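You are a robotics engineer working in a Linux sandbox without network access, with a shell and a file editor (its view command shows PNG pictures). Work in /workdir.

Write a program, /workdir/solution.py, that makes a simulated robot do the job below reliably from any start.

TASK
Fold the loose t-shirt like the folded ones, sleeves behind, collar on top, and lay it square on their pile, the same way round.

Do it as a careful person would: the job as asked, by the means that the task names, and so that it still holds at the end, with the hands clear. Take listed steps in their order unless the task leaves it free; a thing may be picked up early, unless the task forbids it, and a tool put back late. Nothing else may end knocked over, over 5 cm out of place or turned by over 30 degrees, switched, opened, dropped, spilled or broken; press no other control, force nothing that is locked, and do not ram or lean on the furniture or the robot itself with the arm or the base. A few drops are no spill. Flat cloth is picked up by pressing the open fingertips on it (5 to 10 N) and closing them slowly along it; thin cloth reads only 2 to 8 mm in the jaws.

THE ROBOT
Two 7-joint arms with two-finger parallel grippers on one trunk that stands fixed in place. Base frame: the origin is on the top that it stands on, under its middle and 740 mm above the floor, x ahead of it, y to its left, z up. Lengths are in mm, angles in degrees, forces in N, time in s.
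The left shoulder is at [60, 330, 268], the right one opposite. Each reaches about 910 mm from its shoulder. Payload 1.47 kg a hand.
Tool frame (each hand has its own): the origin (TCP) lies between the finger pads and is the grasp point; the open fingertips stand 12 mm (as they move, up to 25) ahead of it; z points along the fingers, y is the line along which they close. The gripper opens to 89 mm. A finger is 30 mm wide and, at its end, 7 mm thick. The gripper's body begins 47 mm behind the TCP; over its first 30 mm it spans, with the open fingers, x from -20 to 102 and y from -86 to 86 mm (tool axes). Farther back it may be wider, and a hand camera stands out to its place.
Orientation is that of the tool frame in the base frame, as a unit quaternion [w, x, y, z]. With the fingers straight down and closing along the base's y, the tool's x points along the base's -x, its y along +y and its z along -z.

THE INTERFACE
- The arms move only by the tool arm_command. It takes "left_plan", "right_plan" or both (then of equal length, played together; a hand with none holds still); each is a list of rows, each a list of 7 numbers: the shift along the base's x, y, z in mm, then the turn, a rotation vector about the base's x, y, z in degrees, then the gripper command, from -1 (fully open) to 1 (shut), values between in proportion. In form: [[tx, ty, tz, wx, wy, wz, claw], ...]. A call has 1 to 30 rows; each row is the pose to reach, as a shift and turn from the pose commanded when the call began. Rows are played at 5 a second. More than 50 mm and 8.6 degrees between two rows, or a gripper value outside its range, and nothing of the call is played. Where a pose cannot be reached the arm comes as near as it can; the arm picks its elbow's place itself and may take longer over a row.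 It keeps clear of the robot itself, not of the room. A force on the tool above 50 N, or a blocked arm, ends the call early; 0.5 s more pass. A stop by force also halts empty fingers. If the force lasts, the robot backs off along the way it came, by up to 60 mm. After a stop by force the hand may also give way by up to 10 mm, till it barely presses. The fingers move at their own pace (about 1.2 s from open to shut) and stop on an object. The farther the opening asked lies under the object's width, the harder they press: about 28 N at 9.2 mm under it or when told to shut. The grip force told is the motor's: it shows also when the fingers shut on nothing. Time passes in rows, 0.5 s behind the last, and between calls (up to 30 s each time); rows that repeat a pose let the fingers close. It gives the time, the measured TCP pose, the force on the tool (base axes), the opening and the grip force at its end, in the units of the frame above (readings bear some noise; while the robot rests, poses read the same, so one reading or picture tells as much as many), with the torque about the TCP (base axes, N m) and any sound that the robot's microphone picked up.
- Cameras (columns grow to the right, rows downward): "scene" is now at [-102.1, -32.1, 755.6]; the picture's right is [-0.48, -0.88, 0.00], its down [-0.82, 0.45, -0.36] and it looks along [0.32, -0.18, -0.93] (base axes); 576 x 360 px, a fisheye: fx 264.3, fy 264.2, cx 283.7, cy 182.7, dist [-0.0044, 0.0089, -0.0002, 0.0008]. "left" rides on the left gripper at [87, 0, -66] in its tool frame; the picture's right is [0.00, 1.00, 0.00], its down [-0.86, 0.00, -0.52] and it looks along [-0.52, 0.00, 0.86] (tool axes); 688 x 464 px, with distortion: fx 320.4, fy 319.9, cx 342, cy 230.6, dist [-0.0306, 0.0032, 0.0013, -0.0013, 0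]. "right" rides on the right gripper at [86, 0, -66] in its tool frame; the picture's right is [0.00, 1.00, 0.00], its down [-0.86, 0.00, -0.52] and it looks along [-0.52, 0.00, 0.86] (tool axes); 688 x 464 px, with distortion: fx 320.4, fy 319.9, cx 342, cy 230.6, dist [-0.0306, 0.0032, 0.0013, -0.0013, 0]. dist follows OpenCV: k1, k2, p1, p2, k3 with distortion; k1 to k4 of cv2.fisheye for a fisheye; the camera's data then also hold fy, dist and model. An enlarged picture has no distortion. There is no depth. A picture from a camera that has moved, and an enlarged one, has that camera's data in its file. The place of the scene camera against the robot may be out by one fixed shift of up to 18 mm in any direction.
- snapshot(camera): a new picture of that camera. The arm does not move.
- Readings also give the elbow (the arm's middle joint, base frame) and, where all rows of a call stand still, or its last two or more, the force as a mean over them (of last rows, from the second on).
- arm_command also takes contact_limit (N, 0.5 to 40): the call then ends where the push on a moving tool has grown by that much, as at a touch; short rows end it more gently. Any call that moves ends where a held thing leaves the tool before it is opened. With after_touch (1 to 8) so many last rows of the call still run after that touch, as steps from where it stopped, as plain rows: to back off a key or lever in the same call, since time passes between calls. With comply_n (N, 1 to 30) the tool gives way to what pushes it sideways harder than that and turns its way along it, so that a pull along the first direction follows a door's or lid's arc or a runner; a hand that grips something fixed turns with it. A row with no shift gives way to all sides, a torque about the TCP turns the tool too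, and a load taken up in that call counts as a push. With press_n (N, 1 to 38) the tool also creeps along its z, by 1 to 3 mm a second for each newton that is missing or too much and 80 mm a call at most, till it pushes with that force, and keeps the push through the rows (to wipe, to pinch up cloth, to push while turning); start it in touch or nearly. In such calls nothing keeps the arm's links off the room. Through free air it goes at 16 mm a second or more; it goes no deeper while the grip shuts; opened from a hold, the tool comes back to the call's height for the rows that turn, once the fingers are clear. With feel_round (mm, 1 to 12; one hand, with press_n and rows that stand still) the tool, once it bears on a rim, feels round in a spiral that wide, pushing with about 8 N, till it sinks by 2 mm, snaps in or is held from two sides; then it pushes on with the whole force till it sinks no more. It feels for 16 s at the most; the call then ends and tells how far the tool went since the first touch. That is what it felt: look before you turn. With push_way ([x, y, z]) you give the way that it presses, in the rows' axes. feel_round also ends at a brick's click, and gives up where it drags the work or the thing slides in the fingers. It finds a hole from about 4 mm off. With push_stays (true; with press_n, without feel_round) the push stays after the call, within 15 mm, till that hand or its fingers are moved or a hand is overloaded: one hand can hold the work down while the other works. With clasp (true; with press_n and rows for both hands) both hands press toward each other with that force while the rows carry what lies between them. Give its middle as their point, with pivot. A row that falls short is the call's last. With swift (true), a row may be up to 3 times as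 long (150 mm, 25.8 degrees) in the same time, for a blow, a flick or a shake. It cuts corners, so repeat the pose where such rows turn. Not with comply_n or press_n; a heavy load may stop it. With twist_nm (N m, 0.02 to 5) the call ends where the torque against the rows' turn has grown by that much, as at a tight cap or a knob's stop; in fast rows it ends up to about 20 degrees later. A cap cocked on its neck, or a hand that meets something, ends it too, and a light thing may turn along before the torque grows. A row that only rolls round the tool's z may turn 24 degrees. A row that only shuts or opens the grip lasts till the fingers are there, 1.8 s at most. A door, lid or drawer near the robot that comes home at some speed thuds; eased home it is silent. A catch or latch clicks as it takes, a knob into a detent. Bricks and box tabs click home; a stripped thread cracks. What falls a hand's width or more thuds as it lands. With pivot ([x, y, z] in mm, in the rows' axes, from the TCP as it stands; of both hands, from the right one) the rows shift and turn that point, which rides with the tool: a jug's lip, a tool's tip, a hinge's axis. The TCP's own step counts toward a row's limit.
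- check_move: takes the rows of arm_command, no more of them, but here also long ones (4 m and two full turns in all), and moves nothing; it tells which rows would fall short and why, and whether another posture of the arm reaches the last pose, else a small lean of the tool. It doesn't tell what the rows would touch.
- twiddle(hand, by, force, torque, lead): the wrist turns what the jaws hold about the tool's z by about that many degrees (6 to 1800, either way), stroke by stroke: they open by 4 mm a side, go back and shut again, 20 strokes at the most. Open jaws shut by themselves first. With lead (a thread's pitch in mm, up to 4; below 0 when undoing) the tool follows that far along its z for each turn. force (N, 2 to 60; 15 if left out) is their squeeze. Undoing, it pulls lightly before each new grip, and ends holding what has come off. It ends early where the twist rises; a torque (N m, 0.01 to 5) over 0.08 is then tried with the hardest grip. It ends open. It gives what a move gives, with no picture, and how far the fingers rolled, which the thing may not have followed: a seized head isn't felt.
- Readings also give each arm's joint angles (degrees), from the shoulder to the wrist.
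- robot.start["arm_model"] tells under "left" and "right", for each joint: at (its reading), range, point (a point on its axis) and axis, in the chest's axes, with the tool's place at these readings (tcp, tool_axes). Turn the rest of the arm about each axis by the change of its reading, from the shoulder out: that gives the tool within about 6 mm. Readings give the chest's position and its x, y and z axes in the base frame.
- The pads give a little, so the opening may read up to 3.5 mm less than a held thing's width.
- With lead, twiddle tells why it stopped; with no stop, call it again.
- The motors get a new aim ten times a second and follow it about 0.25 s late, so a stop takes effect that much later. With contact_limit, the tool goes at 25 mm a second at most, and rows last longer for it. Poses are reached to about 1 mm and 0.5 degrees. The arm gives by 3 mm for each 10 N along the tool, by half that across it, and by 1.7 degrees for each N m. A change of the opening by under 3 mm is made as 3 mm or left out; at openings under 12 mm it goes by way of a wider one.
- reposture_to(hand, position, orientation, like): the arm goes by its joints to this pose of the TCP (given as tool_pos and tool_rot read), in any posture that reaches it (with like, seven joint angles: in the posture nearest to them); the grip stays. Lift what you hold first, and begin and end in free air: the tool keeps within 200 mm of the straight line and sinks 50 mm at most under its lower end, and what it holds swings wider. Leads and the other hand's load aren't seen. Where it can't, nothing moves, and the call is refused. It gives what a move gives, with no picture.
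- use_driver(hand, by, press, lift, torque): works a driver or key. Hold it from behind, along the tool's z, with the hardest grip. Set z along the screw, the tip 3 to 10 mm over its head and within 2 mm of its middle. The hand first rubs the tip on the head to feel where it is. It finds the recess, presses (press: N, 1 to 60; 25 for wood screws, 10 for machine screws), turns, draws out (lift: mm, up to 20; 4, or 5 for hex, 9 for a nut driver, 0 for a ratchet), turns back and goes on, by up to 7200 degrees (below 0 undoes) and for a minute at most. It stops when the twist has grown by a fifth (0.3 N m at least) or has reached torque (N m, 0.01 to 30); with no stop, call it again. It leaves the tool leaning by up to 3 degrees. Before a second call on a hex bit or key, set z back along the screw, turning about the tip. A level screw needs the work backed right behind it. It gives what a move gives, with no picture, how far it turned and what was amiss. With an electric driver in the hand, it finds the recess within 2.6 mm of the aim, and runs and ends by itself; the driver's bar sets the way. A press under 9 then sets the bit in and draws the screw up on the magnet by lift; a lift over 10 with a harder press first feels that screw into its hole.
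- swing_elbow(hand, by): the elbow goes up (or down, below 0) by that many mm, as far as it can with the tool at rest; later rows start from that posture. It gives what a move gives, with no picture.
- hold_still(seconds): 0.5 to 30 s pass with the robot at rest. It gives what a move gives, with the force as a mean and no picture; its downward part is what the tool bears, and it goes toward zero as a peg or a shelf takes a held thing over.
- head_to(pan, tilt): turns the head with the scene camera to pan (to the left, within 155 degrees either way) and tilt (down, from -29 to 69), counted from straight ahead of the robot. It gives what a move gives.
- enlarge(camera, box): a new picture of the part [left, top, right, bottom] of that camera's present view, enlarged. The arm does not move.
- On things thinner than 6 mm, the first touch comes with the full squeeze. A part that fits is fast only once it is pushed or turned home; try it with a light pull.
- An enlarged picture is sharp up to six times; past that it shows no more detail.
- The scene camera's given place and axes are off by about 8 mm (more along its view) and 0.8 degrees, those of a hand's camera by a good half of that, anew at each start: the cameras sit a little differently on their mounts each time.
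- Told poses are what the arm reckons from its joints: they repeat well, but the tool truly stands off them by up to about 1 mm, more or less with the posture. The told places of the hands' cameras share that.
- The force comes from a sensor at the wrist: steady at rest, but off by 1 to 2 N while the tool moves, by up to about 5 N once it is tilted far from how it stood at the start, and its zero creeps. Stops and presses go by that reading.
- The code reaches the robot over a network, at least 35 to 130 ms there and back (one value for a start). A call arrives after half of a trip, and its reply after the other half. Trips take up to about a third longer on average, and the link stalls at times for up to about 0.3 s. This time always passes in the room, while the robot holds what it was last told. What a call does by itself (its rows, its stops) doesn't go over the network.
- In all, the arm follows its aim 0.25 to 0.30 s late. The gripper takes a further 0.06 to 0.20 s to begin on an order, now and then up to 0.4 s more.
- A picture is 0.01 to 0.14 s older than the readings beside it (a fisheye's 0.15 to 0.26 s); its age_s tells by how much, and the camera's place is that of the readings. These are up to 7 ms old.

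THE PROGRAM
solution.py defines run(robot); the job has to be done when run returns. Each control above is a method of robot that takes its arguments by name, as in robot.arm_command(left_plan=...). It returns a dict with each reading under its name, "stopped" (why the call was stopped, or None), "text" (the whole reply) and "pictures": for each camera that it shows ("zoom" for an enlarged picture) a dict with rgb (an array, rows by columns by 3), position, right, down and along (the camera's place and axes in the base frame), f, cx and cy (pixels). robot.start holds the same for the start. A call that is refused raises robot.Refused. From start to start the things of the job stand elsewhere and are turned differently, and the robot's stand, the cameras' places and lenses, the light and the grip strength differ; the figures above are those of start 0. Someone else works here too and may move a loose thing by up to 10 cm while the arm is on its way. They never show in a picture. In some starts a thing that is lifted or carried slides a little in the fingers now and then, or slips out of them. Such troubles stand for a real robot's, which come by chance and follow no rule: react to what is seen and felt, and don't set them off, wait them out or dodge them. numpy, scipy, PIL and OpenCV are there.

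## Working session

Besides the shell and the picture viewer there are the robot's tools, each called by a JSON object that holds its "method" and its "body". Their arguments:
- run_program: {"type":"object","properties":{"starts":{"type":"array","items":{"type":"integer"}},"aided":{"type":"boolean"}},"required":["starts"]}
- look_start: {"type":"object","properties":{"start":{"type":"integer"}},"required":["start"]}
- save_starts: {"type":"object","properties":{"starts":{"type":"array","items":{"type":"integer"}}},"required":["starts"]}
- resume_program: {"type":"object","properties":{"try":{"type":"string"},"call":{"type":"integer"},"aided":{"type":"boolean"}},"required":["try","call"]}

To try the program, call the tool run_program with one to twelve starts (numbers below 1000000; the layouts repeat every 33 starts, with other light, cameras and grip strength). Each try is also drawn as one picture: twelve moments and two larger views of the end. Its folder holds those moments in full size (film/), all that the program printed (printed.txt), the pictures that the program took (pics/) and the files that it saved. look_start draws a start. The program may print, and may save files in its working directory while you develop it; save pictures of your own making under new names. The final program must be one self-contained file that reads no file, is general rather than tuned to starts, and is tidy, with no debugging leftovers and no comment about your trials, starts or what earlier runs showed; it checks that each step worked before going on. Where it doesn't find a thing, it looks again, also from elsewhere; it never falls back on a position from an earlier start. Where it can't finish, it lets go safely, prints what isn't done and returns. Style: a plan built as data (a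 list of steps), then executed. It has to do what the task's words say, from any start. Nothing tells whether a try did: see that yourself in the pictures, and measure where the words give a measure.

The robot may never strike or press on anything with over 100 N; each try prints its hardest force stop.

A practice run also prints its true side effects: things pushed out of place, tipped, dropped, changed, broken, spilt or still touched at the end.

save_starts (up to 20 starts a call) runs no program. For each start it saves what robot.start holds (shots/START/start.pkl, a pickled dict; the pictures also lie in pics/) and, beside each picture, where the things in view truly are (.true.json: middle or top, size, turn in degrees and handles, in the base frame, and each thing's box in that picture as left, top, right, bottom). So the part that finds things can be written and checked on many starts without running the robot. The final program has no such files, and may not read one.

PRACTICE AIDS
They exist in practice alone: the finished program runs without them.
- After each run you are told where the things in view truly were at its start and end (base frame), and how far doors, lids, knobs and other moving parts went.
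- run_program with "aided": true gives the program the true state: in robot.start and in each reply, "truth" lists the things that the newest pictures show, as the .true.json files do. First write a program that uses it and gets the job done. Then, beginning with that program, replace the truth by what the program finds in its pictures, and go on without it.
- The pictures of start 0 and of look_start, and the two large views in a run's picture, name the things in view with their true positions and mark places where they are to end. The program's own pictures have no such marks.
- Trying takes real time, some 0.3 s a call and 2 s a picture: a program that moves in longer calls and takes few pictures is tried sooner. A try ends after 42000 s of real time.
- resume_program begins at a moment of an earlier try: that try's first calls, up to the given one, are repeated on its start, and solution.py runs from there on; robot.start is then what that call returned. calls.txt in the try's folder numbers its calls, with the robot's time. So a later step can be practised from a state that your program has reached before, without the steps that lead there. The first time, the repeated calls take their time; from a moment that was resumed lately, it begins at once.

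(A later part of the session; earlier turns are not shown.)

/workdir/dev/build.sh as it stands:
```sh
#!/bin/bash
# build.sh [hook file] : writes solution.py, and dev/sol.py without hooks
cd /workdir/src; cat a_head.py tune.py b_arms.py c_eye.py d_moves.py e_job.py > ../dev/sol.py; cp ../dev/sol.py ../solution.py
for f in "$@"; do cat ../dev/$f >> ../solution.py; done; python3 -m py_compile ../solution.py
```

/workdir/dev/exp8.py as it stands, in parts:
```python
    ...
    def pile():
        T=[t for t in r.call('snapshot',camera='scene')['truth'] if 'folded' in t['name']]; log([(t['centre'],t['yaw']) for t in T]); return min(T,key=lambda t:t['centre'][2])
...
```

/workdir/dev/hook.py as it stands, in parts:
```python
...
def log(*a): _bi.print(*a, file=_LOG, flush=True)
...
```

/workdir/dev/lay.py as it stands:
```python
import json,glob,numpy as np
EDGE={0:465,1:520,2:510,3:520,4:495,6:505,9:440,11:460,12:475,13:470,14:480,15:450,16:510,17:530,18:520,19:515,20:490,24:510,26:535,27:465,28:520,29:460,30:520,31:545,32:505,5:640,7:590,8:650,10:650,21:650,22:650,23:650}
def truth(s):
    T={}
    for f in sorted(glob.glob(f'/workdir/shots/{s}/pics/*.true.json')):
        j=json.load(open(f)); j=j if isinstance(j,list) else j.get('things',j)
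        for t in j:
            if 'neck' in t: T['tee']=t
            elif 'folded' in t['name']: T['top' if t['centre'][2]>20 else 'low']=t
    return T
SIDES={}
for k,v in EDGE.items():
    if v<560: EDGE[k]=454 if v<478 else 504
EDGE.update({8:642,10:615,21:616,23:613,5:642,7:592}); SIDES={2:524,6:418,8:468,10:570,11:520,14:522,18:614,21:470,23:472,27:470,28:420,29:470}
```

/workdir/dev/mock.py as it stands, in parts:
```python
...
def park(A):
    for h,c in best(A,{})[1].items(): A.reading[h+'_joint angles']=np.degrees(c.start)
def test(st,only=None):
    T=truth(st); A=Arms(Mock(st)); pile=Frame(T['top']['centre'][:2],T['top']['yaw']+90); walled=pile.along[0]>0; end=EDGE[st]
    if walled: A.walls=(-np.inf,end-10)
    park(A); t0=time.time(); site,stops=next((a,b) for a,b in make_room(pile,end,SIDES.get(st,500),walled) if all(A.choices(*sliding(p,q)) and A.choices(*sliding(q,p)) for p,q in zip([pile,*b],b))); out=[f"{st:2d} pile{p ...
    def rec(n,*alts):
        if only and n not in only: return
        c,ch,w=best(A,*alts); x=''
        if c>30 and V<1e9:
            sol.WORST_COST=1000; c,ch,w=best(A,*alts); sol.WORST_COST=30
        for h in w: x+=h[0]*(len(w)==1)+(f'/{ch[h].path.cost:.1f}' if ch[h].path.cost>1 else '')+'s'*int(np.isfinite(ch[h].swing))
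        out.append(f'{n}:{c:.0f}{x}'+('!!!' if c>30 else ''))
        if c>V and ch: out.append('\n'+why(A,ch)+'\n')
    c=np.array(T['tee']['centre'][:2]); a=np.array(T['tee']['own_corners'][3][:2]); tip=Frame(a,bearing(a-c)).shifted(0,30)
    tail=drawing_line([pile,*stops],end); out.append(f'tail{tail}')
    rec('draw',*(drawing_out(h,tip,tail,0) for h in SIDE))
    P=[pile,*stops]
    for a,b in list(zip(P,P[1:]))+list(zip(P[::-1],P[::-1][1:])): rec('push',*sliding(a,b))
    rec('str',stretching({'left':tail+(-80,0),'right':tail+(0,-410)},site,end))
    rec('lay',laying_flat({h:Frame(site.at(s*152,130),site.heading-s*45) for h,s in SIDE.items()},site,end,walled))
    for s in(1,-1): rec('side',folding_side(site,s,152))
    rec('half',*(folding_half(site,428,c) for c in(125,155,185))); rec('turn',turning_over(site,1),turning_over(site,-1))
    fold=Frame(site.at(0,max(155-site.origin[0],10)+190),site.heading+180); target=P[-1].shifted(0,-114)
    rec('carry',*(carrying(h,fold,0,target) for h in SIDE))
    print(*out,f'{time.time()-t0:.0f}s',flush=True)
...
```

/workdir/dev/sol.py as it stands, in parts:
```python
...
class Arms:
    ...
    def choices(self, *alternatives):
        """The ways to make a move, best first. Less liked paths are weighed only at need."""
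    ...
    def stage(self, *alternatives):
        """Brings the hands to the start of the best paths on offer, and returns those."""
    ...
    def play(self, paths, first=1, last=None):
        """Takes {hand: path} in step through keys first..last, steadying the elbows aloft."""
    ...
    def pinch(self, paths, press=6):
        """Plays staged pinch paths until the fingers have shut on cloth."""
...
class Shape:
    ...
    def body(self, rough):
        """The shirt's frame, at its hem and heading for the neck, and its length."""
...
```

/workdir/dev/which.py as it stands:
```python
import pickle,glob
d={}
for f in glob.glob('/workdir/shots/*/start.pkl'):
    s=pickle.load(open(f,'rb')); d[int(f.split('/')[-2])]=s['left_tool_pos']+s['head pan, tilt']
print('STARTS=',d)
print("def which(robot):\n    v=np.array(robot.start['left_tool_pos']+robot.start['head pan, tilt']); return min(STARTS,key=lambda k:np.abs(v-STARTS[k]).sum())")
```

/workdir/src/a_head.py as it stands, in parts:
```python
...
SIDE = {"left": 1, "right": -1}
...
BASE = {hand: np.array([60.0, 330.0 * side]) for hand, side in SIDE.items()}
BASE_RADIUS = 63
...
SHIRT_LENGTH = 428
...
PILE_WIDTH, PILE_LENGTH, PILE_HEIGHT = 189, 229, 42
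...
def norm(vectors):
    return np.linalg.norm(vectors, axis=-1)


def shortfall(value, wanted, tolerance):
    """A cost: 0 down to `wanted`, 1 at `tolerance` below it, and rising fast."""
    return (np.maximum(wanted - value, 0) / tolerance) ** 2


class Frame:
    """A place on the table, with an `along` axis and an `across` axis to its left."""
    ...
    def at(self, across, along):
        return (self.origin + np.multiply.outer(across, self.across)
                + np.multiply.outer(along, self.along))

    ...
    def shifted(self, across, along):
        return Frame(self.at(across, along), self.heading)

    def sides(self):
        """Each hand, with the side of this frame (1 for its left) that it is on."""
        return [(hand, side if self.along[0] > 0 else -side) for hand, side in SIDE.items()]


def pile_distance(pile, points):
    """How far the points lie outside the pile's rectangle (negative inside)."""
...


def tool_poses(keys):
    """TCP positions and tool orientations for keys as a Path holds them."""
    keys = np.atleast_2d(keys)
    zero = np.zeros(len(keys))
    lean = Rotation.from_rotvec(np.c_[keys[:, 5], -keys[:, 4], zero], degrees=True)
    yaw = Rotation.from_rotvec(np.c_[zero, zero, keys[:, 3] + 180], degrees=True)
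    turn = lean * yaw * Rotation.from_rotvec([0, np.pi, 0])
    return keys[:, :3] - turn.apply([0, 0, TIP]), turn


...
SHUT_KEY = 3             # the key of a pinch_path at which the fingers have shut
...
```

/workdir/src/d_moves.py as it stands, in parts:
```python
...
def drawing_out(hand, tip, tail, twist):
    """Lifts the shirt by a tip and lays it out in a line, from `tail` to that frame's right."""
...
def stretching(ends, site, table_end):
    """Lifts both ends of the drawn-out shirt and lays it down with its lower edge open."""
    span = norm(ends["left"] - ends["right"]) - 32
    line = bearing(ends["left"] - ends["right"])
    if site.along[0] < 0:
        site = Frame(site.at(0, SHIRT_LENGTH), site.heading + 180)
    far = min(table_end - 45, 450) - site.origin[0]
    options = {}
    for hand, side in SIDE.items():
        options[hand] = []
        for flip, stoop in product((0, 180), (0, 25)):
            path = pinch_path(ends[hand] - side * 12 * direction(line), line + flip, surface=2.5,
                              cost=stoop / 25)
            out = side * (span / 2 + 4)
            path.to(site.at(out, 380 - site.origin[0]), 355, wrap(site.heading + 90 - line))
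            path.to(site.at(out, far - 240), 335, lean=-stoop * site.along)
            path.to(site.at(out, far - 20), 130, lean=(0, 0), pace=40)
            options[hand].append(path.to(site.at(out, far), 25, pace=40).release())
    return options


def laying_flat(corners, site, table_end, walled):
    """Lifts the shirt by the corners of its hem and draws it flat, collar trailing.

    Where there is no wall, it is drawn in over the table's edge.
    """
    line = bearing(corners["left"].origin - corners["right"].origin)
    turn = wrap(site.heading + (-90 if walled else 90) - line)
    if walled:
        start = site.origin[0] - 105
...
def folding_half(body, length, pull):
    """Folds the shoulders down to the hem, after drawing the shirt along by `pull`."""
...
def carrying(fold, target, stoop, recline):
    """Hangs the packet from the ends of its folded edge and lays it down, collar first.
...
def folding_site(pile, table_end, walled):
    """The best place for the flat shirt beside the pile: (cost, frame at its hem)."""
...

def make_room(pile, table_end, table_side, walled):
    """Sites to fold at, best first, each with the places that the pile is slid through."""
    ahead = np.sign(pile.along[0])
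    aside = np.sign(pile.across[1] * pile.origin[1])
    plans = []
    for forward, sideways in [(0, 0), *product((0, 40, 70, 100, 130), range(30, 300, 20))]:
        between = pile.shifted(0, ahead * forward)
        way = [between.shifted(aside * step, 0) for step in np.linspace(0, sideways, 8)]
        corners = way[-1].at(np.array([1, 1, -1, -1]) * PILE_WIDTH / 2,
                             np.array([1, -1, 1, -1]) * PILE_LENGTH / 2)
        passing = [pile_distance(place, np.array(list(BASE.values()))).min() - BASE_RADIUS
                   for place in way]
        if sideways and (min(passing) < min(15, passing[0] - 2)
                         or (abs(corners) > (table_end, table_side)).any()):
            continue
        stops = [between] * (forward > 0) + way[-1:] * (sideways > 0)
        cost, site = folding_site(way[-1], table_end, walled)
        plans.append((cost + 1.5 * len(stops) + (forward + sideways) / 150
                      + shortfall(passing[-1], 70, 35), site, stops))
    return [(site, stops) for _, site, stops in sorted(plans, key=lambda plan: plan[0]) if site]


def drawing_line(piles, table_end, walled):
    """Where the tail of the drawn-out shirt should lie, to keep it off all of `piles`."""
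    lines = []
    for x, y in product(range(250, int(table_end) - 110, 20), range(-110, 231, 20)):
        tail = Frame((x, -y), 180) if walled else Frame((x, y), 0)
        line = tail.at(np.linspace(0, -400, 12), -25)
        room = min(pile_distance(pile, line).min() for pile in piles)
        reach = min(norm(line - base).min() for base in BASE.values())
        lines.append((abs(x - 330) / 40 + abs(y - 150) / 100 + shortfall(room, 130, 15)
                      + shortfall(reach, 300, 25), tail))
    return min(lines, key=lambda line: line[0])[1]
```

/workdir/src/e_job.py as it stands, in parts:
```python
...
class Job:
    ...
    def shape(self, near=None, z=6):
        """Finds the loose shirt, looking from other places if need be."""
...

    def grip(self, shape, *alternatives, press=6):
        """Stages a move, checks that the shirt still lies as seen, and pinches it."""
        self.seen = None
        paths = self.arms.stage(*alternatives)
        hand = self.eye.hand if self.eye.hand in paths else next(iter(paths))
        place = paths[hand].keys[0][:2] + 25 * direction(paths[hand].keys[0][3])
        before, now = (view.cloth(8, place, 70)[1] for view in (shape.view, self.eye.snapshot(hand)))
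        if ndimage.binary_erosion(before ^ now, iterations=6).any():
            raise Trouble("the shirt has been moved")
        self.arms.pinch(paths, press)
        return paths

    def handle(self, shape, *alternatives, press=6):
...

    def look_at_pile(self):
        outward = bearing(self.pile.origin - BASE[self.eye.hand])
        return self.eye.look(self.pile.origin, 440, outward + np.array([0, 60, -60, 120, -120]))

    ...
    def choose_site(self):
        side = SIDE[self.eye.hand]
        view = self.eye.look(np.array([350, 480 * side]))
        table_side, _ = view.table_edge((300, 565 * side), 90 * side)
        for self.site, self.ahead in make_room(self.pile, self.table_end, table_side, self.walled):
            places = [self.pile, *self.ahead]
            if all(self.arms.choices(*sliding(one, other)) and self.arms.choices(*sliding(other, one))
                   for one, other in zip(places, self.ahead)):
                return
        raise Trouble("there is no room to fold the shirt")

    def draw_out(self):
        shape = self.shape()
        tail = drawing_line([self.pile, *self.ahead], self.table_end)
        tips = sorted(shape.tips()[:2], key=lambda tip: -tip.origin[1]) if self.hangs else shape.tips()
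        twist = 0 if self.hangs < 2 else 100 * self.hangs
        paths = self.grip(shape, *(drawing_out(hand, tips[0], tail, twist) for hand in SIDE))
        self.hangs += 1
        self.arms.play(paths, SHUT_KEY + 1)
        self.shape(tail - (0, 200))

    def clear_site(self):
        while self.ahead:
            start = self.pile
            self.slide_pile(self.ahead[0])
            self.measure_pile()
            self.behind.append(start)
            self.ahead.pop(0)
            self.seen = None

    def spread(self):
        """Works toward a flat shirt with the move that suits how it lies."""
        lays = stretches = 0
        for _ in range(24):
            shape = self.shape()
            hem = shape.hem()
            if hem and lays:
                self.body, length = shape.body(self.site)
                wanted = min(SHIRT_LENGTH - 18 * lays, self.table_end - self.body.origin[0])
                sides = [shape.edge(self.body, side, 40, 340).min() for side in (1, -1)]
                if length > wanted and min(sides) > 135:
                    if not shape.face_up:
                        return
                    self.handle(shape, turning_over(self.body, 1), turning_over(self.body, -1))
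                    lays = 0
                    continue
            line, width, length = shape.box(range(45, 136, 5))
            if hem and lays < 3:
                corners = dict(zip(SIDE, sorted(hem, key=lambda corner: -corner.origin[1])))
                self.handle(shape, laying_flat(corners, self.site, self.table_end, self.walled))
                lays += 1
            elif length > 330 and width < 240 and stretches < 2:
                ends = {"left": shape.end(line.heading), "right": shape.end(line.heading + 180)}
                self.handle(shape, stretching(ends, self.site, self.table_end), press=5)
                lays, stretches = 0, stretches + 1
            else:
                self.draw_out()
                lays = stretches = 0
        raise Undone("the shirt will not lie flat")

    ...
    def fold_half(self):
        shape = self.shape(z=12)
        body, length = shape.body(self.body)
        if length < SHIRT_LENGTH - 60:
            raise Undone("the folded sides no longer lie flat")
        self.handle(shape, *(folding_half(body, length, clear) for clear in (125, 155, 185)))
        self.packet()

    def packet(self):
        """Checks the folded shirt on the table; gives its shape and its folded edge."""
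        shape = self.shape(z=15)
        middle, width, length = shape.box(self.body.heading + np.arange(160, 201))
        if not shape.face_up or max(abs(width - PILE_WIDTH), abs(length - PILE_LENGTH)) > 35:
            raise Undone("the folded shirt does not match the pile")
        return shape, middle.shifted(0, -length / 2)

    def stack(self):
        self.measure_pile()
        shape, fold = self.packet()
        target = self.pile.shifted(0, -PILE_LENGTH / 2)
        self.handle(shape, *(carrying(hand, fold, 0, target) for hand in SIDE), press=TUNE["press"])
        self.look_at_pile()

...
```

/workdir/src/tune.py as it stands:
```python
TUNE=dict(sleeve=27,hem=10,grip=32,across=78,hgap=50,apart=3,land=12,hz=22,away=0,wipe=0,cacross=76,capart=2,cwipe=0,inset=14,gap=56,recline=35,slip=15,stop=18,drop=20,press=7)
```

```bash
cd /workdir/src; python3 - <<'E'
import re
s=open('d_moves.py').read()
a=s.index('def make_room'); b=s.index('def drawing_line')
s=s[:a]+'''def make_room(pile, table_end, table_side, walled):
    """Sites to fold at, best first, each with the places that the pile is slid through."""
    ahead = np.sign(pile.along[0])
    aside = np.sign(pile.across[1] * pile.origin[1])
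    bases = np.array(list(BASE.values()))
    plans = []
    for forward, sideways in product((0, *range(40, 281, 30)),
                                     (0, *range(30, 300, 20), *range(-30, -280, -20))):
        between = pile.shifted(0, ahead * forward)
        place = between.shifted(aside * sideways, 0)
        stops = [between] * (forward != 0) + [place] * (sideways != 0)
        passing = [pile_distance(frame, bases).min() - BASE_RADIUS for frame in (
            [pile.shifted(0, ahead * forward * share) for share in np.linspace(0, 1, 6)]
            + [between.shifted(aside * sideways * share, 0) for share in np.linspace(0, 1, 8)])]
        if stops and (min(passing) < min(15, passing[0] - 2) or any(
                (abs(pile_corners(stop)) > (table_end + 15, table_side + 15)).any() for stop in stops)):
            continue
        spans = [norm(place.at(side * 76, along) - BASE[hand])
                 for hand, side in place.sides() for along in (-PILE_LENGTH / 2, PILE_LENGTH / 2)]
        awkward = shortfall(min(spans), 200, 45) + shortfall(-max(spans), -720, 25)
        if awkward < 12:
            cost, site = folding_site(place, table_end, walled)
            plans.append((cost + awkward + 1.5 * len(stops) + (forward + abs(sideways)) / 150
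                          + shortfall(passing[-1], 70, 35), site, stops))
    return [(site, stops) for _, site, stops in sorted(plans, key=lambda plan: plan[0]) if site]


'''+s[b:]
s=s.replace('''    return options


def sliding(''','''    return options


def carries(fold, pile):
    """All ways to carry the packet from its folded edge `fold` on to the pile."""
    target = pile.shifted(0, -PILE_LENGTH / 2)
    leans = TUNE["wall"] if pile.along[0] > 0 else TUNE["room"]
    return [carrying(fold, target, stoop, recline) for stoop, recline in leans]


def sliding(''')
open('d_moves.py','w').write(s)
s=open('a_head.py').read()
s=s.replace('''def tool_poses''','''def pile_corners(pile):
    return pile.at(np.array([1, 1, -1, -1]) * PILE_WIDTH / 2,
                   np.array([1, -1, 1, -1]) * PILE_LENGTH / 2)


def tool_poses''')
open('a_head.py','w').write(s)
s=open('tune.py').read()
s=s.replace('press=7)','press=7,wall=((0,20),(0,0),(0,-20)),room=((0,35),(25,35),(45,35),(25,15),(45,15),(25,0)))')
open('tune.py','w').write(s)
s=open('e_job.py').read()
a=s.index('    def grip('); b=s.index('    def look_at_pile')
s=s[:a]+'''    def handle(self, *alternatives, press=6):
        """Makes a move that begins with pinching the shirt."""
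        self.seen = None
        paths = self.arms.stage(*alternatives)
        self.arms.pinch(paths, press)
        self.arms.play(paths, SHUT_KEY + 1)

'''+s[b:]
s=s.replace('self.handle(shape, ','self.handle(')
s=s.replace('''            if all(self.arms.choices(*sliding(one, other)) and self.arms.choices(*sliding(other, one))
                   for one, other in zip(places, self.ahead)):
                return
''','''            fold = Frame(self.site.at(0, 250), self.site.heading + 180)
            slides = [*zip(places, self.ahead), *zip(self.ahead, places)]
            moves = [sliding(*slide) for slide in slides] + [carries(fold, places[-1])]
            if all(self.arms.choices(*move) for move in moves):
                return
''')
a=s.index('        tail = drawing_line'); b=s.index('    def clear_site')
s=s[:a]+'''        tail = drawing_line([self.pile, *self.ahead], self.table_end, self.walled)
        tips = shape.tips()
        if self.hangs:
            tips = sorted(tips[:2], key=lambda tip: -tip.origin @ tail.across)
        twist = 0 if self.hangs < 2 else 100 * self.hangs
        self.hangs += 1
        self.handle(*(drawing_out(hand, tips[0], tail, twist) for hand in SIDE))
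        self.shape(tail.at(-200, 0))

'''+s[b:]
s=s.replace('''                wanted = min(SHIRT_LENGTH - 18 * lays, self.table_end - self.body.origin[0])
''','''                room = np.inf if self.walled else self.table_end - self.body.origin[0]
                wanted = min(SHIRT_LENGTH - 18 * lays, room)
''')
s=s.replace("*(folding_half(body, length, clear) for clear in (125, 155, 185))","*(folding_half(body, length, pull) for pull in range(10, 131, 30))")
s=s.replace('''        shape, fold = self.packet()
        target = self.pile.shifted(0, -PILE_LENGTH / 2)
        self.handle(*(carrying(hand, fold, 0, target) for hand in SIDE), press=TUNE["press"])
''','''        self.handle(*carries(self.packet(), self.pile), press=TUNE["press"])
''')
s=s.replace('gives its shape and its folded edge','gives its folded edge').replace('return shape, middle.shifted','return middle.shifted')
open('e_job.py','w').write(s)
s=open('../dev/mock.py').read()
s=s.replace("for p,q in zip([pile,*b],b)))","for p,q in zip([pile,*b],b)) and (N.append(1) or A.choices(*carries(Frame(a.at(0,250),a.heading+180),[pile,*b][-1]))))").replace("park(A); t0","N=[]; park(A); t0")
s=s.replace("drawing_line([pile,*stops],end); out.append(f'tail{tail}')","drawing_line([pile,*stops],end,walled); out.append(f'n{len(N)} tail{tail.origin}')")
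s=s.replace("{'left':tail+(-80,0),'right':tail+(0,-410)}","dict(zip(SIDE,sorted([tail.at(0,0)+(-80,0),tail.at(-410,0)],key=lambda p:-p[1])))")
s=s.replace("{h:Frame(site.at(s*152,130),site.heading-s*45) for h,s in SIDE.items()}","{h:Frame((min(end-45,450)-230,site.origin[1]+s*152),-s*45) for h,s in SIDE.items()}")
s=s.replace("for c in(125,155,185)","for c in range(10,131,30)")
s=s.replace("fold=Frame(site.at(0,max(155-site.origin[0],10)+190),site.heading+180); target=P[-1].shifted(0,-114)","fold=Frame(site.at(0,250),site.heading+180)")
s=s.replace("*(carrying(h,fold,0,target) for h in SIDE)","*carries(fold,P[-1])")
open('../dev/mock.py','w').write(s)
E
cd ../dev; bash build.sh; cat all.sh; grep -h "SHAPE" ../runs/016_start{0,5,22}/log.txt | cut -c1-220 | head -4; timeout 570 bash all.sh
```

```text
#!/bin/bash
cd /workdir/dev; bash build.sh
export OMP_NUM_THREADS=1 OPENBLAS_NUM_THREADS=1
python3 mock.py 0 1 2 3 4 5 6 7 8 9 10 11 12 13 14 15 "$@" > m1.txt & python3 mock.py 16 17 18 19 20 21 22 23 24 26 27 28 29 30 31 32 "$@" > m2.txt; wait; cat m1.txt m2.txt
 SHAPE m1 #23 mid[298.  -63.1] area34240 upFalse wholeTrue ([[275, -58, 1], [318, -109, 1], [345, -141, 5], [216, 0, 1]], [313.0, -175.0, 1.0], 0.24, 73.0)
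 SHAPE m2 #34 mid[289.5 -66.7] area46840 upFalse wholeTrue ([[352, -104, 2], [250, 31, 1], [256, 146, 16], [316, -254, 9]], [361.0, -62.0, 5.0], 0.32, 50.0)
 SHAPE m3 #48 mid[337.3 -10.4] area88044 upFalse wholeTrue ([[235, -186, 5], [188, 112, 10], [381, 235, 15], [428, -191, 13]], [461.0, 7.0, -3.0], 0.59, 46.0)
 SHAPE m4 #61 mid[268.6   6.6] area141168 upFalse wholeTrue ([[60, -144, 4], [66, 153, 11], [424, 186, 1], [399, -208, 17]], [473.0, 7.0, -12.0], 0.93, 25.0)
 0 pile[274. 341.] site[55.  0.]0 ->[] n1 tail[330. 130.] draw:1l str:2 lay:4 side:5/4.0 side:5/4.0 half:2 turn:1 carry:25/3.5/4.6s 17s
 1 pile[321. 390.] site[84.  0.]0 ->[] n1 tail[370. 150.] draw:2r str:2 lay:2 side:1 side:1 half:2 turn:1 carry:11/2.0/3.4 19s
 2 pile[253. 151.] site[ 84. -15.]0 ->[([381., 176.]), ([352., 323.])] n1 tail[370. -70.] draw:4r/3.0 push:1r push:0l push:0l push:0l str:3 lay:2 side:1 side:1 half:3 turn:2 carry:22/2.6/5.2 19s
 3 pile[198. 157.] site[ 84. -15.]0 ->[([356., 182.]), ([333., 330.])] n1 tail[370. -50.] draw:1r push:3l push:0l push:1l push:0l str:2 lay:2 side:1 side:1 half:2 turn:2 carry:17/2.0/4.6s 18s
 4 pile[279. 409.] site[84.  0.]0 ->[] n1 tail[370. 150.] draw:1l str:2 lay:2 side:1 side:1 half:1 turn:1 carry:18/2.0/4.6 16s
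 5 pile[ 275. -282.] site[612.   0.]-180 ->[([ 269., -392.])] n1 tail[330. -50.] draw:1l push:0r push:0r str:1 lay:2 side:5/2.4 side:5/2.4 half:4 turn:5/2.4 carry:12/6.1/3.4 17s
 6 pile[190. 120.] site[ 84. -15.]0 ->[([350., 120.]), ([350., 330.])] n1 tail[ 370. -110.] draw:1r push:6r/4.3 push:0l push:0l push:0l str:2 lay:2 side:1 side:1 half:3 turn:2 carry:11/2.6/4.0 23s
16 pile[321. 382.] site[84.  0.]0 ->[] n1 tail[370. 150.] draw:1l str:2 lay:2 side:1 side:1 half:1 turn:1 carry:16/2.0/4.6 16s
17 pile[318. 222.] site[84.  0.]0 ->[([367., 364.])] n1 tail[370. -30.] draw:4r/3.0 push:0l push:0l str:3 lay:2 side:1 side:1 half:1 turn:1 carry:12/1.7/3.0 21s
18 pile[275. 258.] site[84.  0.]0 ->[([336., 373.])] n1 tail[370. -10.] draw:2r push:1l push:0l str:2 lay:2 side:1 side:1 half:2 turn:1 carry:11/2.1 18sTraceback (most recent call last):
  File "/workdir/dev/mock.py", line 40, in <module>
    for st in [int(a) for a in sys.argv[1:] if a.isdigit()] or sorted(EDGE,key=lambda s:truth(s)['top']['centre'][1]): test(st,only)
                                                                                                                       ~~~~^^^^^^^^^
  File "/workdir/dev/mock.py", line 17, in test
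    N=[]; park(A); t0=time.time(); site,stops=next((a,b) for a,b in make_room(pile,end,SIDES.get(st,500),walled) if all(A.choices(*sliding(p,q)) and A.choices(*sliding(q,p)) for p,q in zip([pile,*b],b)) and (N.append(1) or A.choices(*carries(Frame(a.at(0,250),a.heading+180),[pile,*b][-1])))); out=[f"{st:2d} pile{pile.origin} site{site.origin}{site.heading:.0f} ->{[s.origin for s in stops]}".replace('array','')]
                                              ~~~~^^^^^^^^^^^^^^^^^^^^^^^^^^^^^^^^^^^^^^^^^^^^^^^^^^^^^^^^^^^^^^^^^^^^^^^^^^^^^^^^^^^^^^^^^^^^^^^^^^^^^^^^^^^^^^^^^^^^^^^^^^^^^^^^^^^^^^^^^^^^^^^^^^^^^^^^^^^^^^^^^^^^^^^^^^^^^^^^^^^^^^^^^^^^^^^^^^^^^^^^^^^^^^^^^^^^^^^^^^^^^^^^^^^^^^^^^^^^^^^^^^
StopIteration
Traceback (most recent call last):
  File "/workdir/dev/mock.py", line 40, in <module>
    for st in [int(a) for a in sys.argv[1:] if a.isdigit()] or sorted(EDGE,key=lambda s:truth(s)['top']['centre'][1]): test(st,only)
                                                                                                                       ~~~~^^^^^^^^^
  File "/workdir/dev/mock.py", line 17, in test
    N=[]; park(A); t0=time.time(); site,stops=next((a,b) for a,b in make_room(pile,end,SIDES.get(st,500),walled) if all(A.choices(*sliding(p,q)) and A.choices(*sliding(q,p)) for p,q in zip([pile,*b],b)) and (N.append(1) or A.choices(*carries(Frame(a.at(0,250),a.heading+180),[pile,*b][-1])))); out=[f"{st:2d} pile{pile.origin} site{site.origin}{site.heading:.0f} ->{[s.origin for s in stops]}".replace('array','')]
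                                              ~~~~^^^^^^^^^^^^^^^^^^^^^^^^^^^^^^^^^^^^^^^^^^^^^^^^^^^^^^^^^^^^^^^^^^^^^^^^^^^^^^^^^^^^^^^^^^^^^^^^^^^^^^^^^^^^^^^^^^^^^^^^^^^^^^^^^^^^^^^^^^^^^^^^^^^^^^^^^^^^^^^^^^^^^^^^^^^^^^^^^^^^^^^^^^^^^^^^^^^^^^^^^^^^^^^^^^^^^^^^^^^^^^^^^^^^^^^^^^^^^^^^^^
StopIteration
```

```bash
cd /workdir/dev; sed -i 's/^    N=\[\]; park(A); t0=time.time(); site,stops=next((\(.*\)); out=/    N=[]; park(A); t0=time.time(); site,stops=next(((\1,(None,0))\n    if site is None: print(st,"NO SITE",pile.origin,len(N)); return\n    out=/' mock.py; sed -n 17,20p mock.py | cut -c1-400; python3 which.py > h_which.py; cat > h_var.py <<'E'
def setup(r):
    s=which(r)
    if s in (1,17,24): TUNE.update(recline=0,room=((25,0),(45,0)))
    if s in (4,6,26): TUNE.update(recline=15,room=((25,15),(45,15),(25,0)))
    if s in (3,16,18,22,6): TUNE.update(away=25,wipe=1)
    log('TUNE',s,TUNE)
E
bash build.sh hook.py h_which.py h_var.py
```

```text
    N=[]; park(A); t0=time.time(); site,stops=next(((a,b) for a,b in make_room(pile,end,SIDES.get(st,500),walled) if all(A.choices(*sliding(p,q)) and A.choices(*sliding(q,p)) for p,q in zip([pile,*b],b)) and (N.append(1) or A.choices(*carries(Frame(a.at(0,250),a.heading+180),[pile,*b][-1]))),(None,0))
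    if site is None: print(st,"NO SITE",pile.origin,len(N)); return
    out=[f"{st:2d} pile{pile.origin} site{site.origin}{site.heading:.0f} ->{[s.origin for s in stops]}".replace('array','')]
    def rec(n,*alts):
```

{"method": "run_program", "body": {"starts": [0,1,3,4,5,6,10,16,17,18,22,24], "aided": true}}

```text
start 0: the program ran to its end; ended at 283 s after 120 calls; force stops 0; side effects: none; picture: runs/017_start0/film.png
truly, at the start (base frame, mm): embroidered red t-shirt middle [293.0, -61.0, 26.0], its own corners (two of the hem, then the upper outer ends) [[275.0, -58.0, 1.0], [318.0, -109.0, 1.0], [345.0, -141.0, 5.0], [216.0, 0.0, 1.0]], the middle of its top edge [313.0, -175.0, 1.0], 24% lying open; folded red t-shirt middle [274.0, 341.0, 31.0], turned 103.0 degrees; folded red t-shirt middle [275.0, 331.0, 10.0], turned 100.0 degrees
truly, at the end (base frame, mm): embroidered red t-shirt middle [285.0, 341.0, 55.0], its own corners (two of the hem, then the upper outer ends) [[240.0, 294.0, 51.0], [234.0, 356.0, 48.0], [196.0, 354.0, 43.0], [257.0, 246.0, 43.0]], the middle of its top edge [166.0, 303.0, 42.0], 30% lying open; folded red t-shirt middle [275.0, 331.0, 10.0], turned 100.0 degrees
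Setback while trying to lay the shirt on the pile: the arms have no safe way to make the move.
Setback while trying to lay the shirt on the pile: the arms have no safe way to make the move.
The shirt is folded and lies on the pile.

start 1: the program ran to its end; ended at 253 s after 110 calls; force stops 0; side effects: none; picture: runs/017_start1/film.png
truly, at the start (base frame, mm): embroidered red t-shirt middle [230.0, 82.0, 26.0], its own corners (two of the hem, then the upper outer ends) [[214.0, 92.0, 1.0], [236.0, 29.0, 1.0], [251.0, -10.0, 5.0], [179.0, 167.0, 1.0]], the middle of its top edge [209.0, -31.0, 1.0], 23% lying open; folded red t-shirt middle [321.0, 390.0, 31.0], turned 80.0 degrees; folded red t-shirt middle [323.0, 390.0, 10.0], turned 77.0 degrees
truly, at the end (base frame, mm): embroidered red t-shirt middle [332.0, 385.0, 55.0], its own corners (two of the hem, then the upper outer ends) [[295.0, 378.0, 57.0], [294.0, 418.0, 50.0], [282.0, 445.0, 50.0], [273.0, 355.0, 46.0]], the middle of its top edge [205.0, 399.0, 42.0], 31% lying open; folded red t-shirt middle [321.0, 390.0, 31.0], turned 80.0 degrees; folded red t-shirt middle [323.0, 390.0, 10.0], turned 77.0 degrees
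The shirt is folded and lies on the pile.

start 3: the program ran to its end; ended at 308 s after 131 calls; force stops 0; side effects: none; picture: runs/017_start3/film.png
truly, at the start (base frame, mm): embroidered red t-shirt middle [315.0, -132.0, 26.0], its own corners (two of the hem, then the upper outer ends) [[296.0, -128.0, 1.0], [337.0, -180.0, 1.0], [364.0, -213.0, 5.0], [240.0, -68.0, 1.0]], the middle of its top edge [330.0, -246.0, 1.0], 24% lying open; folded red t-shirt middle [198.0, 157.0, 31.0], turned 99.0 degrees; folded red t-shirt middle [198.0, 148.0, 10.0], turned 96.0 degrees
truly, at the end (base frame, mm): embroidered red t-shirt middle [220.0, 163.0, 55.0], its own corners (two of the hem, then the upper outer ends) [[174.0, 115.0, 55.0], [179.0, 163.0, 51.0], [156.0, 175.0, 47.0], [184.0, 85.0, 51.0]], the middle of its top edge [102.0, 132.0, 43.0], 31% lying open; folded red t-shirt middle [207.0, 163.0, 31.0], turned 104.0 degrees; folded red t-shirt middle [203.0, 157.0, 10.0], turned 104.0 degrees
Setback while trying to lay the shirt on the pile: the arms have no safe way to make the move.
The shirt is folded and lies on the pile.

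start 4: the program ran to its end; ended at 303 s after 149 calls; force stops 0; side effects: tee is still touched; picture: runs/017_start4/film.png
truly, at the start (base frame, mm): embroidered red t-shirt middle [310.0, 123.0, 26.0], its own corners (two of the hem, then the upper outer ends) [[296.0, 136.0, 1.0], [304.0, 69.0, 1.0], [310.0, 28.0, 5.0], [279.0, 217.0, 1.0]], the middle of its top edge [264.0, 17.0, 1.0], 24% lying open; folded red t-shirt middle [279.0, 409.0, 31.0], turned 85.0 degrees; folded red t-shirt middle [281.0, 410.0, 10.0], turned 82.0 degrees
truly, at the end (base frame, mm): embroidered red t-shirt middle [160.0, -13.0, 14.0], its own corners (two of the hem, then the upper outer ends) [[112.0, -57.0, 10.0], [116.0, -10.0, 14.0], [130.0, 78.0, 6.0], [138.0, -64.0, 18.0]], the middle of its top edge [42.0, -22.0, 16.0], 28% lying open
Setback while trying to lay the shirt on the pile: the arms have no safe way to make the move.
Setback while trying to lay the shirt on the pile: the arms have no safe way to make the move.
Setback while trying to lay the shirt on the pile: the arms have no safe way to make the move.
Setback while trying to lay the shirt on the pile: the arms have no safe way to make the move.
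Setback while trying to lay the shirt on the pile: the arms have no safe way to make the move.
Setback while trying to lay the shirt on the pile: the arms have no safe way to make the move.
Setback while trying to lay the shirt on the pile: the arms have no safe way to make the move.
Setback while trying to lay the shirt on the pile: the arms have no safe way to make the move.
Setback while trying to lay the shirt on the pile: the arms have no safe way to make the move.
Setback while trying to lay the shirt on the pile: the arms have no safe way to make the move.
Setback while trying to lay the shirt on the pile: the arms have no safe way to make the move.
Setback while trying to lay the shirt on the pile: the arms have no safe way to make the move.
Not done: lay the shirt on the pile; put the pile back; take the hands away.

start 5: the program ran to its end; ended at 1230 s after 593 calls; force stops 0; side effects: none; picture: runs/017_start5/film.png
truly, at the start (base frame, mm): embroidered red t-shirt middle [197.0, 46.0, 26.0], its own corners (two of the hem, then the upper outer ends) [[215.0, 42.0, 1.0], [173.0, 94.0, 1.0], [146.0, 126.0, 5.0], [273.0, -17.0, 1.0]], the middle of its top edge [179.0, 160.0, 1.0], 24% lying open; folded red t-shirt middle [275.0, -282.0, 31.0], turned -93.0 degrees; folded red t-shirt middle [273.0, -282.0, 10.0], turned -96.0 degrees
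truly, at the end (base frame, mm): embroidered red t-shirt middle [439.0, 30.0, 17.0], its own corners (two of the hem, then the upper outer ends) [[478.0, 234.0, 4.0], [460.0, 233.0, 2.0], [370.0, -40.0, 1.0], [445.0, -61.0, 6.0]], the middle of its top edge [422.0, -194.0, 15.0], 32% lying open; folded red t-shirt middle [275.0, -282.0, 31.0], turned -93.0 degrees; folded red t-shirt middle [273.0, -282.0, 10.0], turned -96.0 degrees
Setback while trying to spread the shirt out face down: the shirt will not lie flat.
Setback while trying to spread the shirt out face down: row 1 steps farther than a row can; nothing moved.
Setback while trying to spread the shirt out face down: row 1 steps farther than a row can; nothing moved.
Setback while trying to spread the shirt out face down: row 1 steps farther than a row can; nothing moved.
Setback while trying to spread the shirt out face down: stopped in row 1 (right hand): the held thing left the tool; the commanded pose is now the measured one.
Setback while trying to spread the shirt out face down: row 1 steps farther than a row can; nothing moved.
Setback while trying to spread the shirt out face down: row 1 steps farther than a row can; nothing moved.
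Setback while trying to spread the shirt out face down: row 1 steps farther than a row can; nothing moved.
Setback while trying to spread the shirt out face down: row 1 steps farther than a row can; nothing moved.
Setback while trying to spread the shirt out face down: row 1 steps farther than a row can; nothing moved.
Setback while trying to spread the shirt out face down: row 1 steps farther than a row can; nothing moved.
Setback while trying to spread the shirt out face down: row 1 steps farther than a row can; nothing moved.
Not done: spread the shirt out face down; fold the left side in; fold the right side in; fold the shoulders to the hem; lay the shirt on the pile; put the pile back; take the hands away.

start 6: the program ran to its end; ended at 826 s after 357 calls; force stops 0; side effects: none; picture: runs/017_start6/film.png
truly, at the start (base frame, mm): embroidered red t-shirt middle [303.0, -178.0, 26.0], its own corners (two of the hem, then the upper outer ends) [[289.0, -165.0, 1.0], [297.0, -232.0, 1.0], [302.0, -273.0, 5.0], [273.0, -84.0, 1.0]], the middle of its top edge [256.0, -283.0, 1.0], 24% lying open; folded red t-shirt middle [190.0, 120.0, 31.0], turned 90.0 degrees; folded red t-shirt middle [191.0, 118.0, 10.0], turned 87.0 degrees
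truly, at the end (base frame, mm): embroidered red t-shirt middle [208.0, 123.0, 55.0], its own corners (two of the hem, then the upper outer ends) [[157.0, 88.0, 52.0], [169.0, 133.0, 52.0], [135.0, 95.0, 52.0], [154.0, 59.0, 59.0]], the middle of its top edge [85.0, 93.0, 42.0], 31% lying open; folded red t-shirt middle [197.0, 128.0, 31.0], turned 100.0 degrees
Setback while trying to fold the shoulders to the hem: stopped in row 30 (right hand): the arm was blocked (upper arm on something outside); the commanded pose is now the measured one.
Setback while letting go: stopped in row 3 (right hand): the arm was blocked (upper arm on something outside); the commanded pose is now the measured one.
Setback while trying to fold the shoulders to the hem: the folded sides no longer lie flat.
Setback while trying to spread the shirt out face down: row 1 steps farther than a row can; nothing moved.
Setback while trying to spread the shirt out face down: row 1 steps farther than a row can; nothing moved.
The shirt is folded and lies on the pile.

start 10: the program ran to its end; ended at 208 s after 102 calls; force stops 0; side effects: tee pile was pushed out of place; picture: runs/017_start10/film.png
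truly, at the start (base frame, mm): embroidered red t-shirt middle [218.0, 79.0, 26.0], its own corners (two of the hem, then the upper outer ends) [[235.0, 73.0, 1.0], [200.0, 130.0, 1.0], [178.0, 165.0, 5.0], [285.0, 7.0, 1.0]], the middle of its top edge [215.0, 194.0, 1.0], 24% lying open; folded red t-shirt middle [285.0, -226.0, 31.0], turned -67.0 degrees; folded red t-shirt middle [282.0, -224.0, 10.0], turned -69.0 degrees
truly, at the end (base frame, mm): embroidered red t-shirt middle [404.0, -3.0, 6.0], its own corners (two of the hem, then the upper outer ends) [[563.0, 144.0, 23.0], [555.0, -141.0, 15.0], [291.0, -206.0, 8.0], [327.0, 191.0, 1.0]], the middle of its top edge [212.0, -15.0, 2.0], 80% lying open
Setback while trying to spread the shirt out face down: the arms have no safe way to make the move.
Setback while trying to spread the shirt out face down: the arms have no safe way to make the move.
Setback while trying to spread the shirt out face down: the arms have no safe way to make the move.
Setback while trying to spread the shirt out face down: the arms have no safe way to make the move.
Setback while trying to spread the shirt out face down: the arms have no safe way to make the move.
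Setback while trying to spread the shirt out face down: the arms have no safe way to make the move.
Setback while trying to spread the shirt out face down: the arms have no safe way to make the move.
Setback while trying to spread the shirt out face down: the arms have no safe way to make the move.
Setback while trying to spread the shirt out face down: the arms have no safe way to make the move.
Setback while trying to spread the shirt out face down: the arms have no safe way to make the move.
Setback while trying to spread the shirt out face down: the arms have no safe way to make the move.
Setback while trying to spread the shirt out face down: the arms have no safe way to make the move.
Not done: spread the shirt out face down; fold the left side in; fold the right side in; fold the shoulders to the hem; lay the shirt on the pile; put the pile back; take the hands away.

start 16: the program ran to its end; ended at 342 s after 149 calls; force stops 0; side effects: tee is still touched; picture: runs/017_start16/film.png
truly, at the start (base frame, mm): embroidered red t-shirt middle [217.0, 62.0, 26.0], its own corners (two of the hem, then the upper outer ends) [[198.0, 63.0, 1.0], [248.0, 18.0, 1.0], [280.0, -9.0, 5.0], [132.0, 112.0, 1.0]], the middle of its top edge [252.0, -47.0, 1.0], 24% lying open; folded red t-shirt middle [321.0, 382.0, 31.0], turned 94.0 degrees; folded red t-shirt middle [320.0, 377.0, 10.0], turned 91.0 degrees
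truly, at the end (base frame, mm): embroidered red t-shirt middle [159.0, -8.0, 15.0], its own corners (two of the hem, then the upper outer ends) [[105.0, -47.0, 8.0], [115.0, 13.0, 9.0], [119.0, 76.0, 14.0], [131.0, -107.0, 11.0]], the middle of its top edge [48.0, -8.0, 13.0], 28% lying open
Setback while trying to lay the shirt on the pile: the arms have no safe way to make the move.
Setback while trying to lay the shirt on the pile: the arms have no safe way to make the move.
Setback while trying to lay the shirt on the pile: the arms have no safe way to make the move.
Setback while trying to lay the shirt on the pile: the arms have no safe way to make the move.
Setback while trying to lay the shirt on the pile: the arms have no safe way to make the move.
Setback while trying to lay the shirt on the pile: the arms have no safe way to make the move.
Setback while trying to lay the shirt on the pile: the arms have no safe way to make the move.
Setback while trying to lay the shirt on the pile: the arms have no safe way to make the move.
Setback while trying to lay the shirt on the pile: the arms have no safe way to make the move.
Setback while trying to lay the shirt on the pile: the arms have no safe way to make the move.
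Setback while trying to lay the shirt on the pile: the arms have no safe way to make the move.
Setback while trying to lay the shirt on the pile: the arms have no safe way to make the move.
Not done: lay the shirt on the pile; put the pile back; take the hands away.

start 17: the program ran to its end; ended at 341 s after 153 calls; force stops 0; side effects: none; picture: runs/017_start17/film.png
truly, at the start (base frame, mm): embroidered red t-shirt middle [239.0, -104.0, 26.0], its own corners (two of the hem, then the upper outer ends) [[220.0, -106.0, 1.0], [274.0, -144.0, 1.0], [309.0, -168.0, 5.0], [148.0, -64.0, 1.0]], the middle of its top edge [286.0, -209.0, 1.0], 24% lying open; folded red t-shirt middle [318.0, 222.0, 31.0], turned 71.0 degrees; folded red t-shirt middle [320.0, 216.0, 10.0], turned 68.0 degrees
truly, at the end (base frame, mm): embroidered red t-shirt middle [353.0, 219.0, 57.0], its own corners (two of the hem, then the upper outer ends) [[230.0, 195.0, 49.0], [294.0, 259.0, 47.0], [329.0, 323.0, 49.0], [369.0, 125.0, 51.0]], the middle of its top edge [245.0, 241.0, 43.0], 27% lying open; folded red t-shirt middle [324.0, 229.0, 31.0], turned 76.0 degrees; folded red t-shirt middle [328.0, 236.0, 10.0], turned 77.0 degrees
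Setback while trying to fold the right side in: the fingers caught no cloth.
Setback while trying to fold the right side in: the fingers caught no cloth.
The shirt is folded and lies on the pile.

start 18: the program ran to its end; ended at 290 s after 122 calls; force stops 0; side effects: none; picture: runs/017_start18/film.png
truly, at the start (base frame, mm): embroidered red t-shirt middle [225.0, 26.0, 26.0], its own corners (two of the hem, then the upper outer ends) [[209.0, 36.0, 1.0], [231.0, -27.0, 1.0], [245.0, -67.0, 5.0], [175.0, 112.0, 1.0]], the middle of its top edge [203.0, -86.0, 1.0], 24% lying open; folded red t-shirt middle [275.0, 258.0, 31.0], turned 62.0 degrees; folded red t-shirt middle [277.0, 249.0, 10.0], turned 59.0 degrees
truly, at the end (base frame, mm): embroidered red t-shirt middle [284.0, 248.0, 55.0], its own corners (two of the hem, then the upper outer ends) [[239.0, 236.0, 53.0], [275.0, 283.0, 58.0], [243.0, 288.0, 42.0], [197.0, 234.0, 48.0]], the middle of its top edge [166.0, 298.0, 35.0], 31% lying open; folded red t-shirt middle [285.0, 257.0, 10.0], turned 64.0 degrees
The shirt is folded and lies on the pile.

start 22: the program ran to its end; ended at 173 s after 91 calls; force stops 0; side effects: none; picture: runs/017_start22/film.png
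truly, at the start (base frame, mm): embroidered red t-shirt middle [229.0, -42.0, 26.0], its own corners (two of the hem, then the upper outer ends) [[246.0, -51.0, 1.0], [220.0, 11.0, 1.0], [203.0, 49.0, 5.0], [285.0, -124.0, 1.0]], the middle of its top edge [244.0, 72.0, 1.0], 24% lying open; folded red t-shirt middle [273.0, -402.0, 31.0], turned -103.0 degrees; folded red t-shirt middle [271.0, -400.0, 10.0], turned -106.0 degrees
truly, at the end (base frame, mm): embroidered red t-shirt middle [390.0, 4.0, 8.0], its own corners (two of the hem, then the upper outer ends) [[552.0, 156.0, 15.0], [547.0, -130.0, 18.0], [324.0, -171.0, 1.0], [296.0, 178.0, 1.0]], the middle of its top edge [189.0, -8.0, 2.0], 78% lying open
Setback while trying to spread the shirt out face down: the arms have no safe way to make the move.
Setback while trying to spread the shirt out face down: the arms have no safe way to make the move.
Setback while trying to spread the shirt out face down: the arms have no safe way to make the move.
Setback while trying to spread the shirt out face down: the arms have no safe way to make the move.
Setback while trying to spread the shirt out face down: the arms have no safe way to make the move.
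Setback while trying to spread the shirt out face down: the arms have no safe way to make the move.
Setback while trying to spread the shirt out face down: the arms have no safe way to make the move.
Setback while trying to spread the shirt out face down: the arms have no safe way to make the move.
Setback while trying to spread the shirt out face down: the arms have no safe way to make the move.
Setback while trying to spread the shirt out face down: the arms have no safe way to make the move.
Setback while trying to spread the shirt out face down: the arms have no safe way to make the move.
Setback while trying to spread the shirt out face down: the arms have no safe way to make the move.
Not done: spread the shirt out face down; fold the left side in; fold the right side in; fold the shoulders to the hem; lay the shirt on the pile; put the pile back; take the hands away.

start 24: the program ran to its end; ended at 487 s after 212 calls; force stops 0; side effects: none; picture: runs/017_start24/film.png
truly, at the start (base frame, mm): embroidered red t-shirt middle [303.0, 35.0, 26.0], its own corners (two of the hem, then the upper outer ends) [[286.0, 44.0, 1.0], [312.0, -18.0, 1.0], [329.0, -56.0, 5.0], [248.0, 117.0, 1.0]], the middle of its top edge [288.0, -79.0, 1.0], 24% lying open; folded red t-shirt middle [300.0, 341.0, 31.0], turned 68.0 degrees; folded red t-shirt middle [302.0, 333.0, 10.0], turned 65.0 degrees
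truly, at the end (base frame, mm): embroidered red t-shirt middle [326.0, 338.0, 58.0], its own corners (two of the hem, then the upper outer ends) [[272.0, 310.0, 69.0], [329.0, 372.0, 62.0], [321.0, 409.0, 63.0], [268.0, 253.0, 33.0]], the middle of its top edge [223.0, 365.0, 43.0], 26% lying open; folded red t-shirt middle [300.0, 341.0, 31.0], turned 68.0 degrees; folded red t-shirt middle [302.0, 333.0, 10.0], turned 65.0 degrees
Setback while trying to spread the shirt out face down: stopped in row 8 (right hand): the held thing left the tool; the commanded pose is now the measured one.
Setback while trying to fold the right side in: the fingers caught no cloth.
Setback while trying to fold the right side in: the fingers caught no cloth.
The shirt is folded and lies on the pile.
```

```bash
cd /workdir/dev; python3 zoom.py 017 1.2 0:-1 1:-1 3:-1 6:-1 17:-1 18:-1 24:-1 / 0:p 1:p 3:p 6:p 17:p 18:p 24:p / 4:-1 16:-1 0:-2 1:-2 3:-2 17:-2 24:-2
```

```text
(no output)
```

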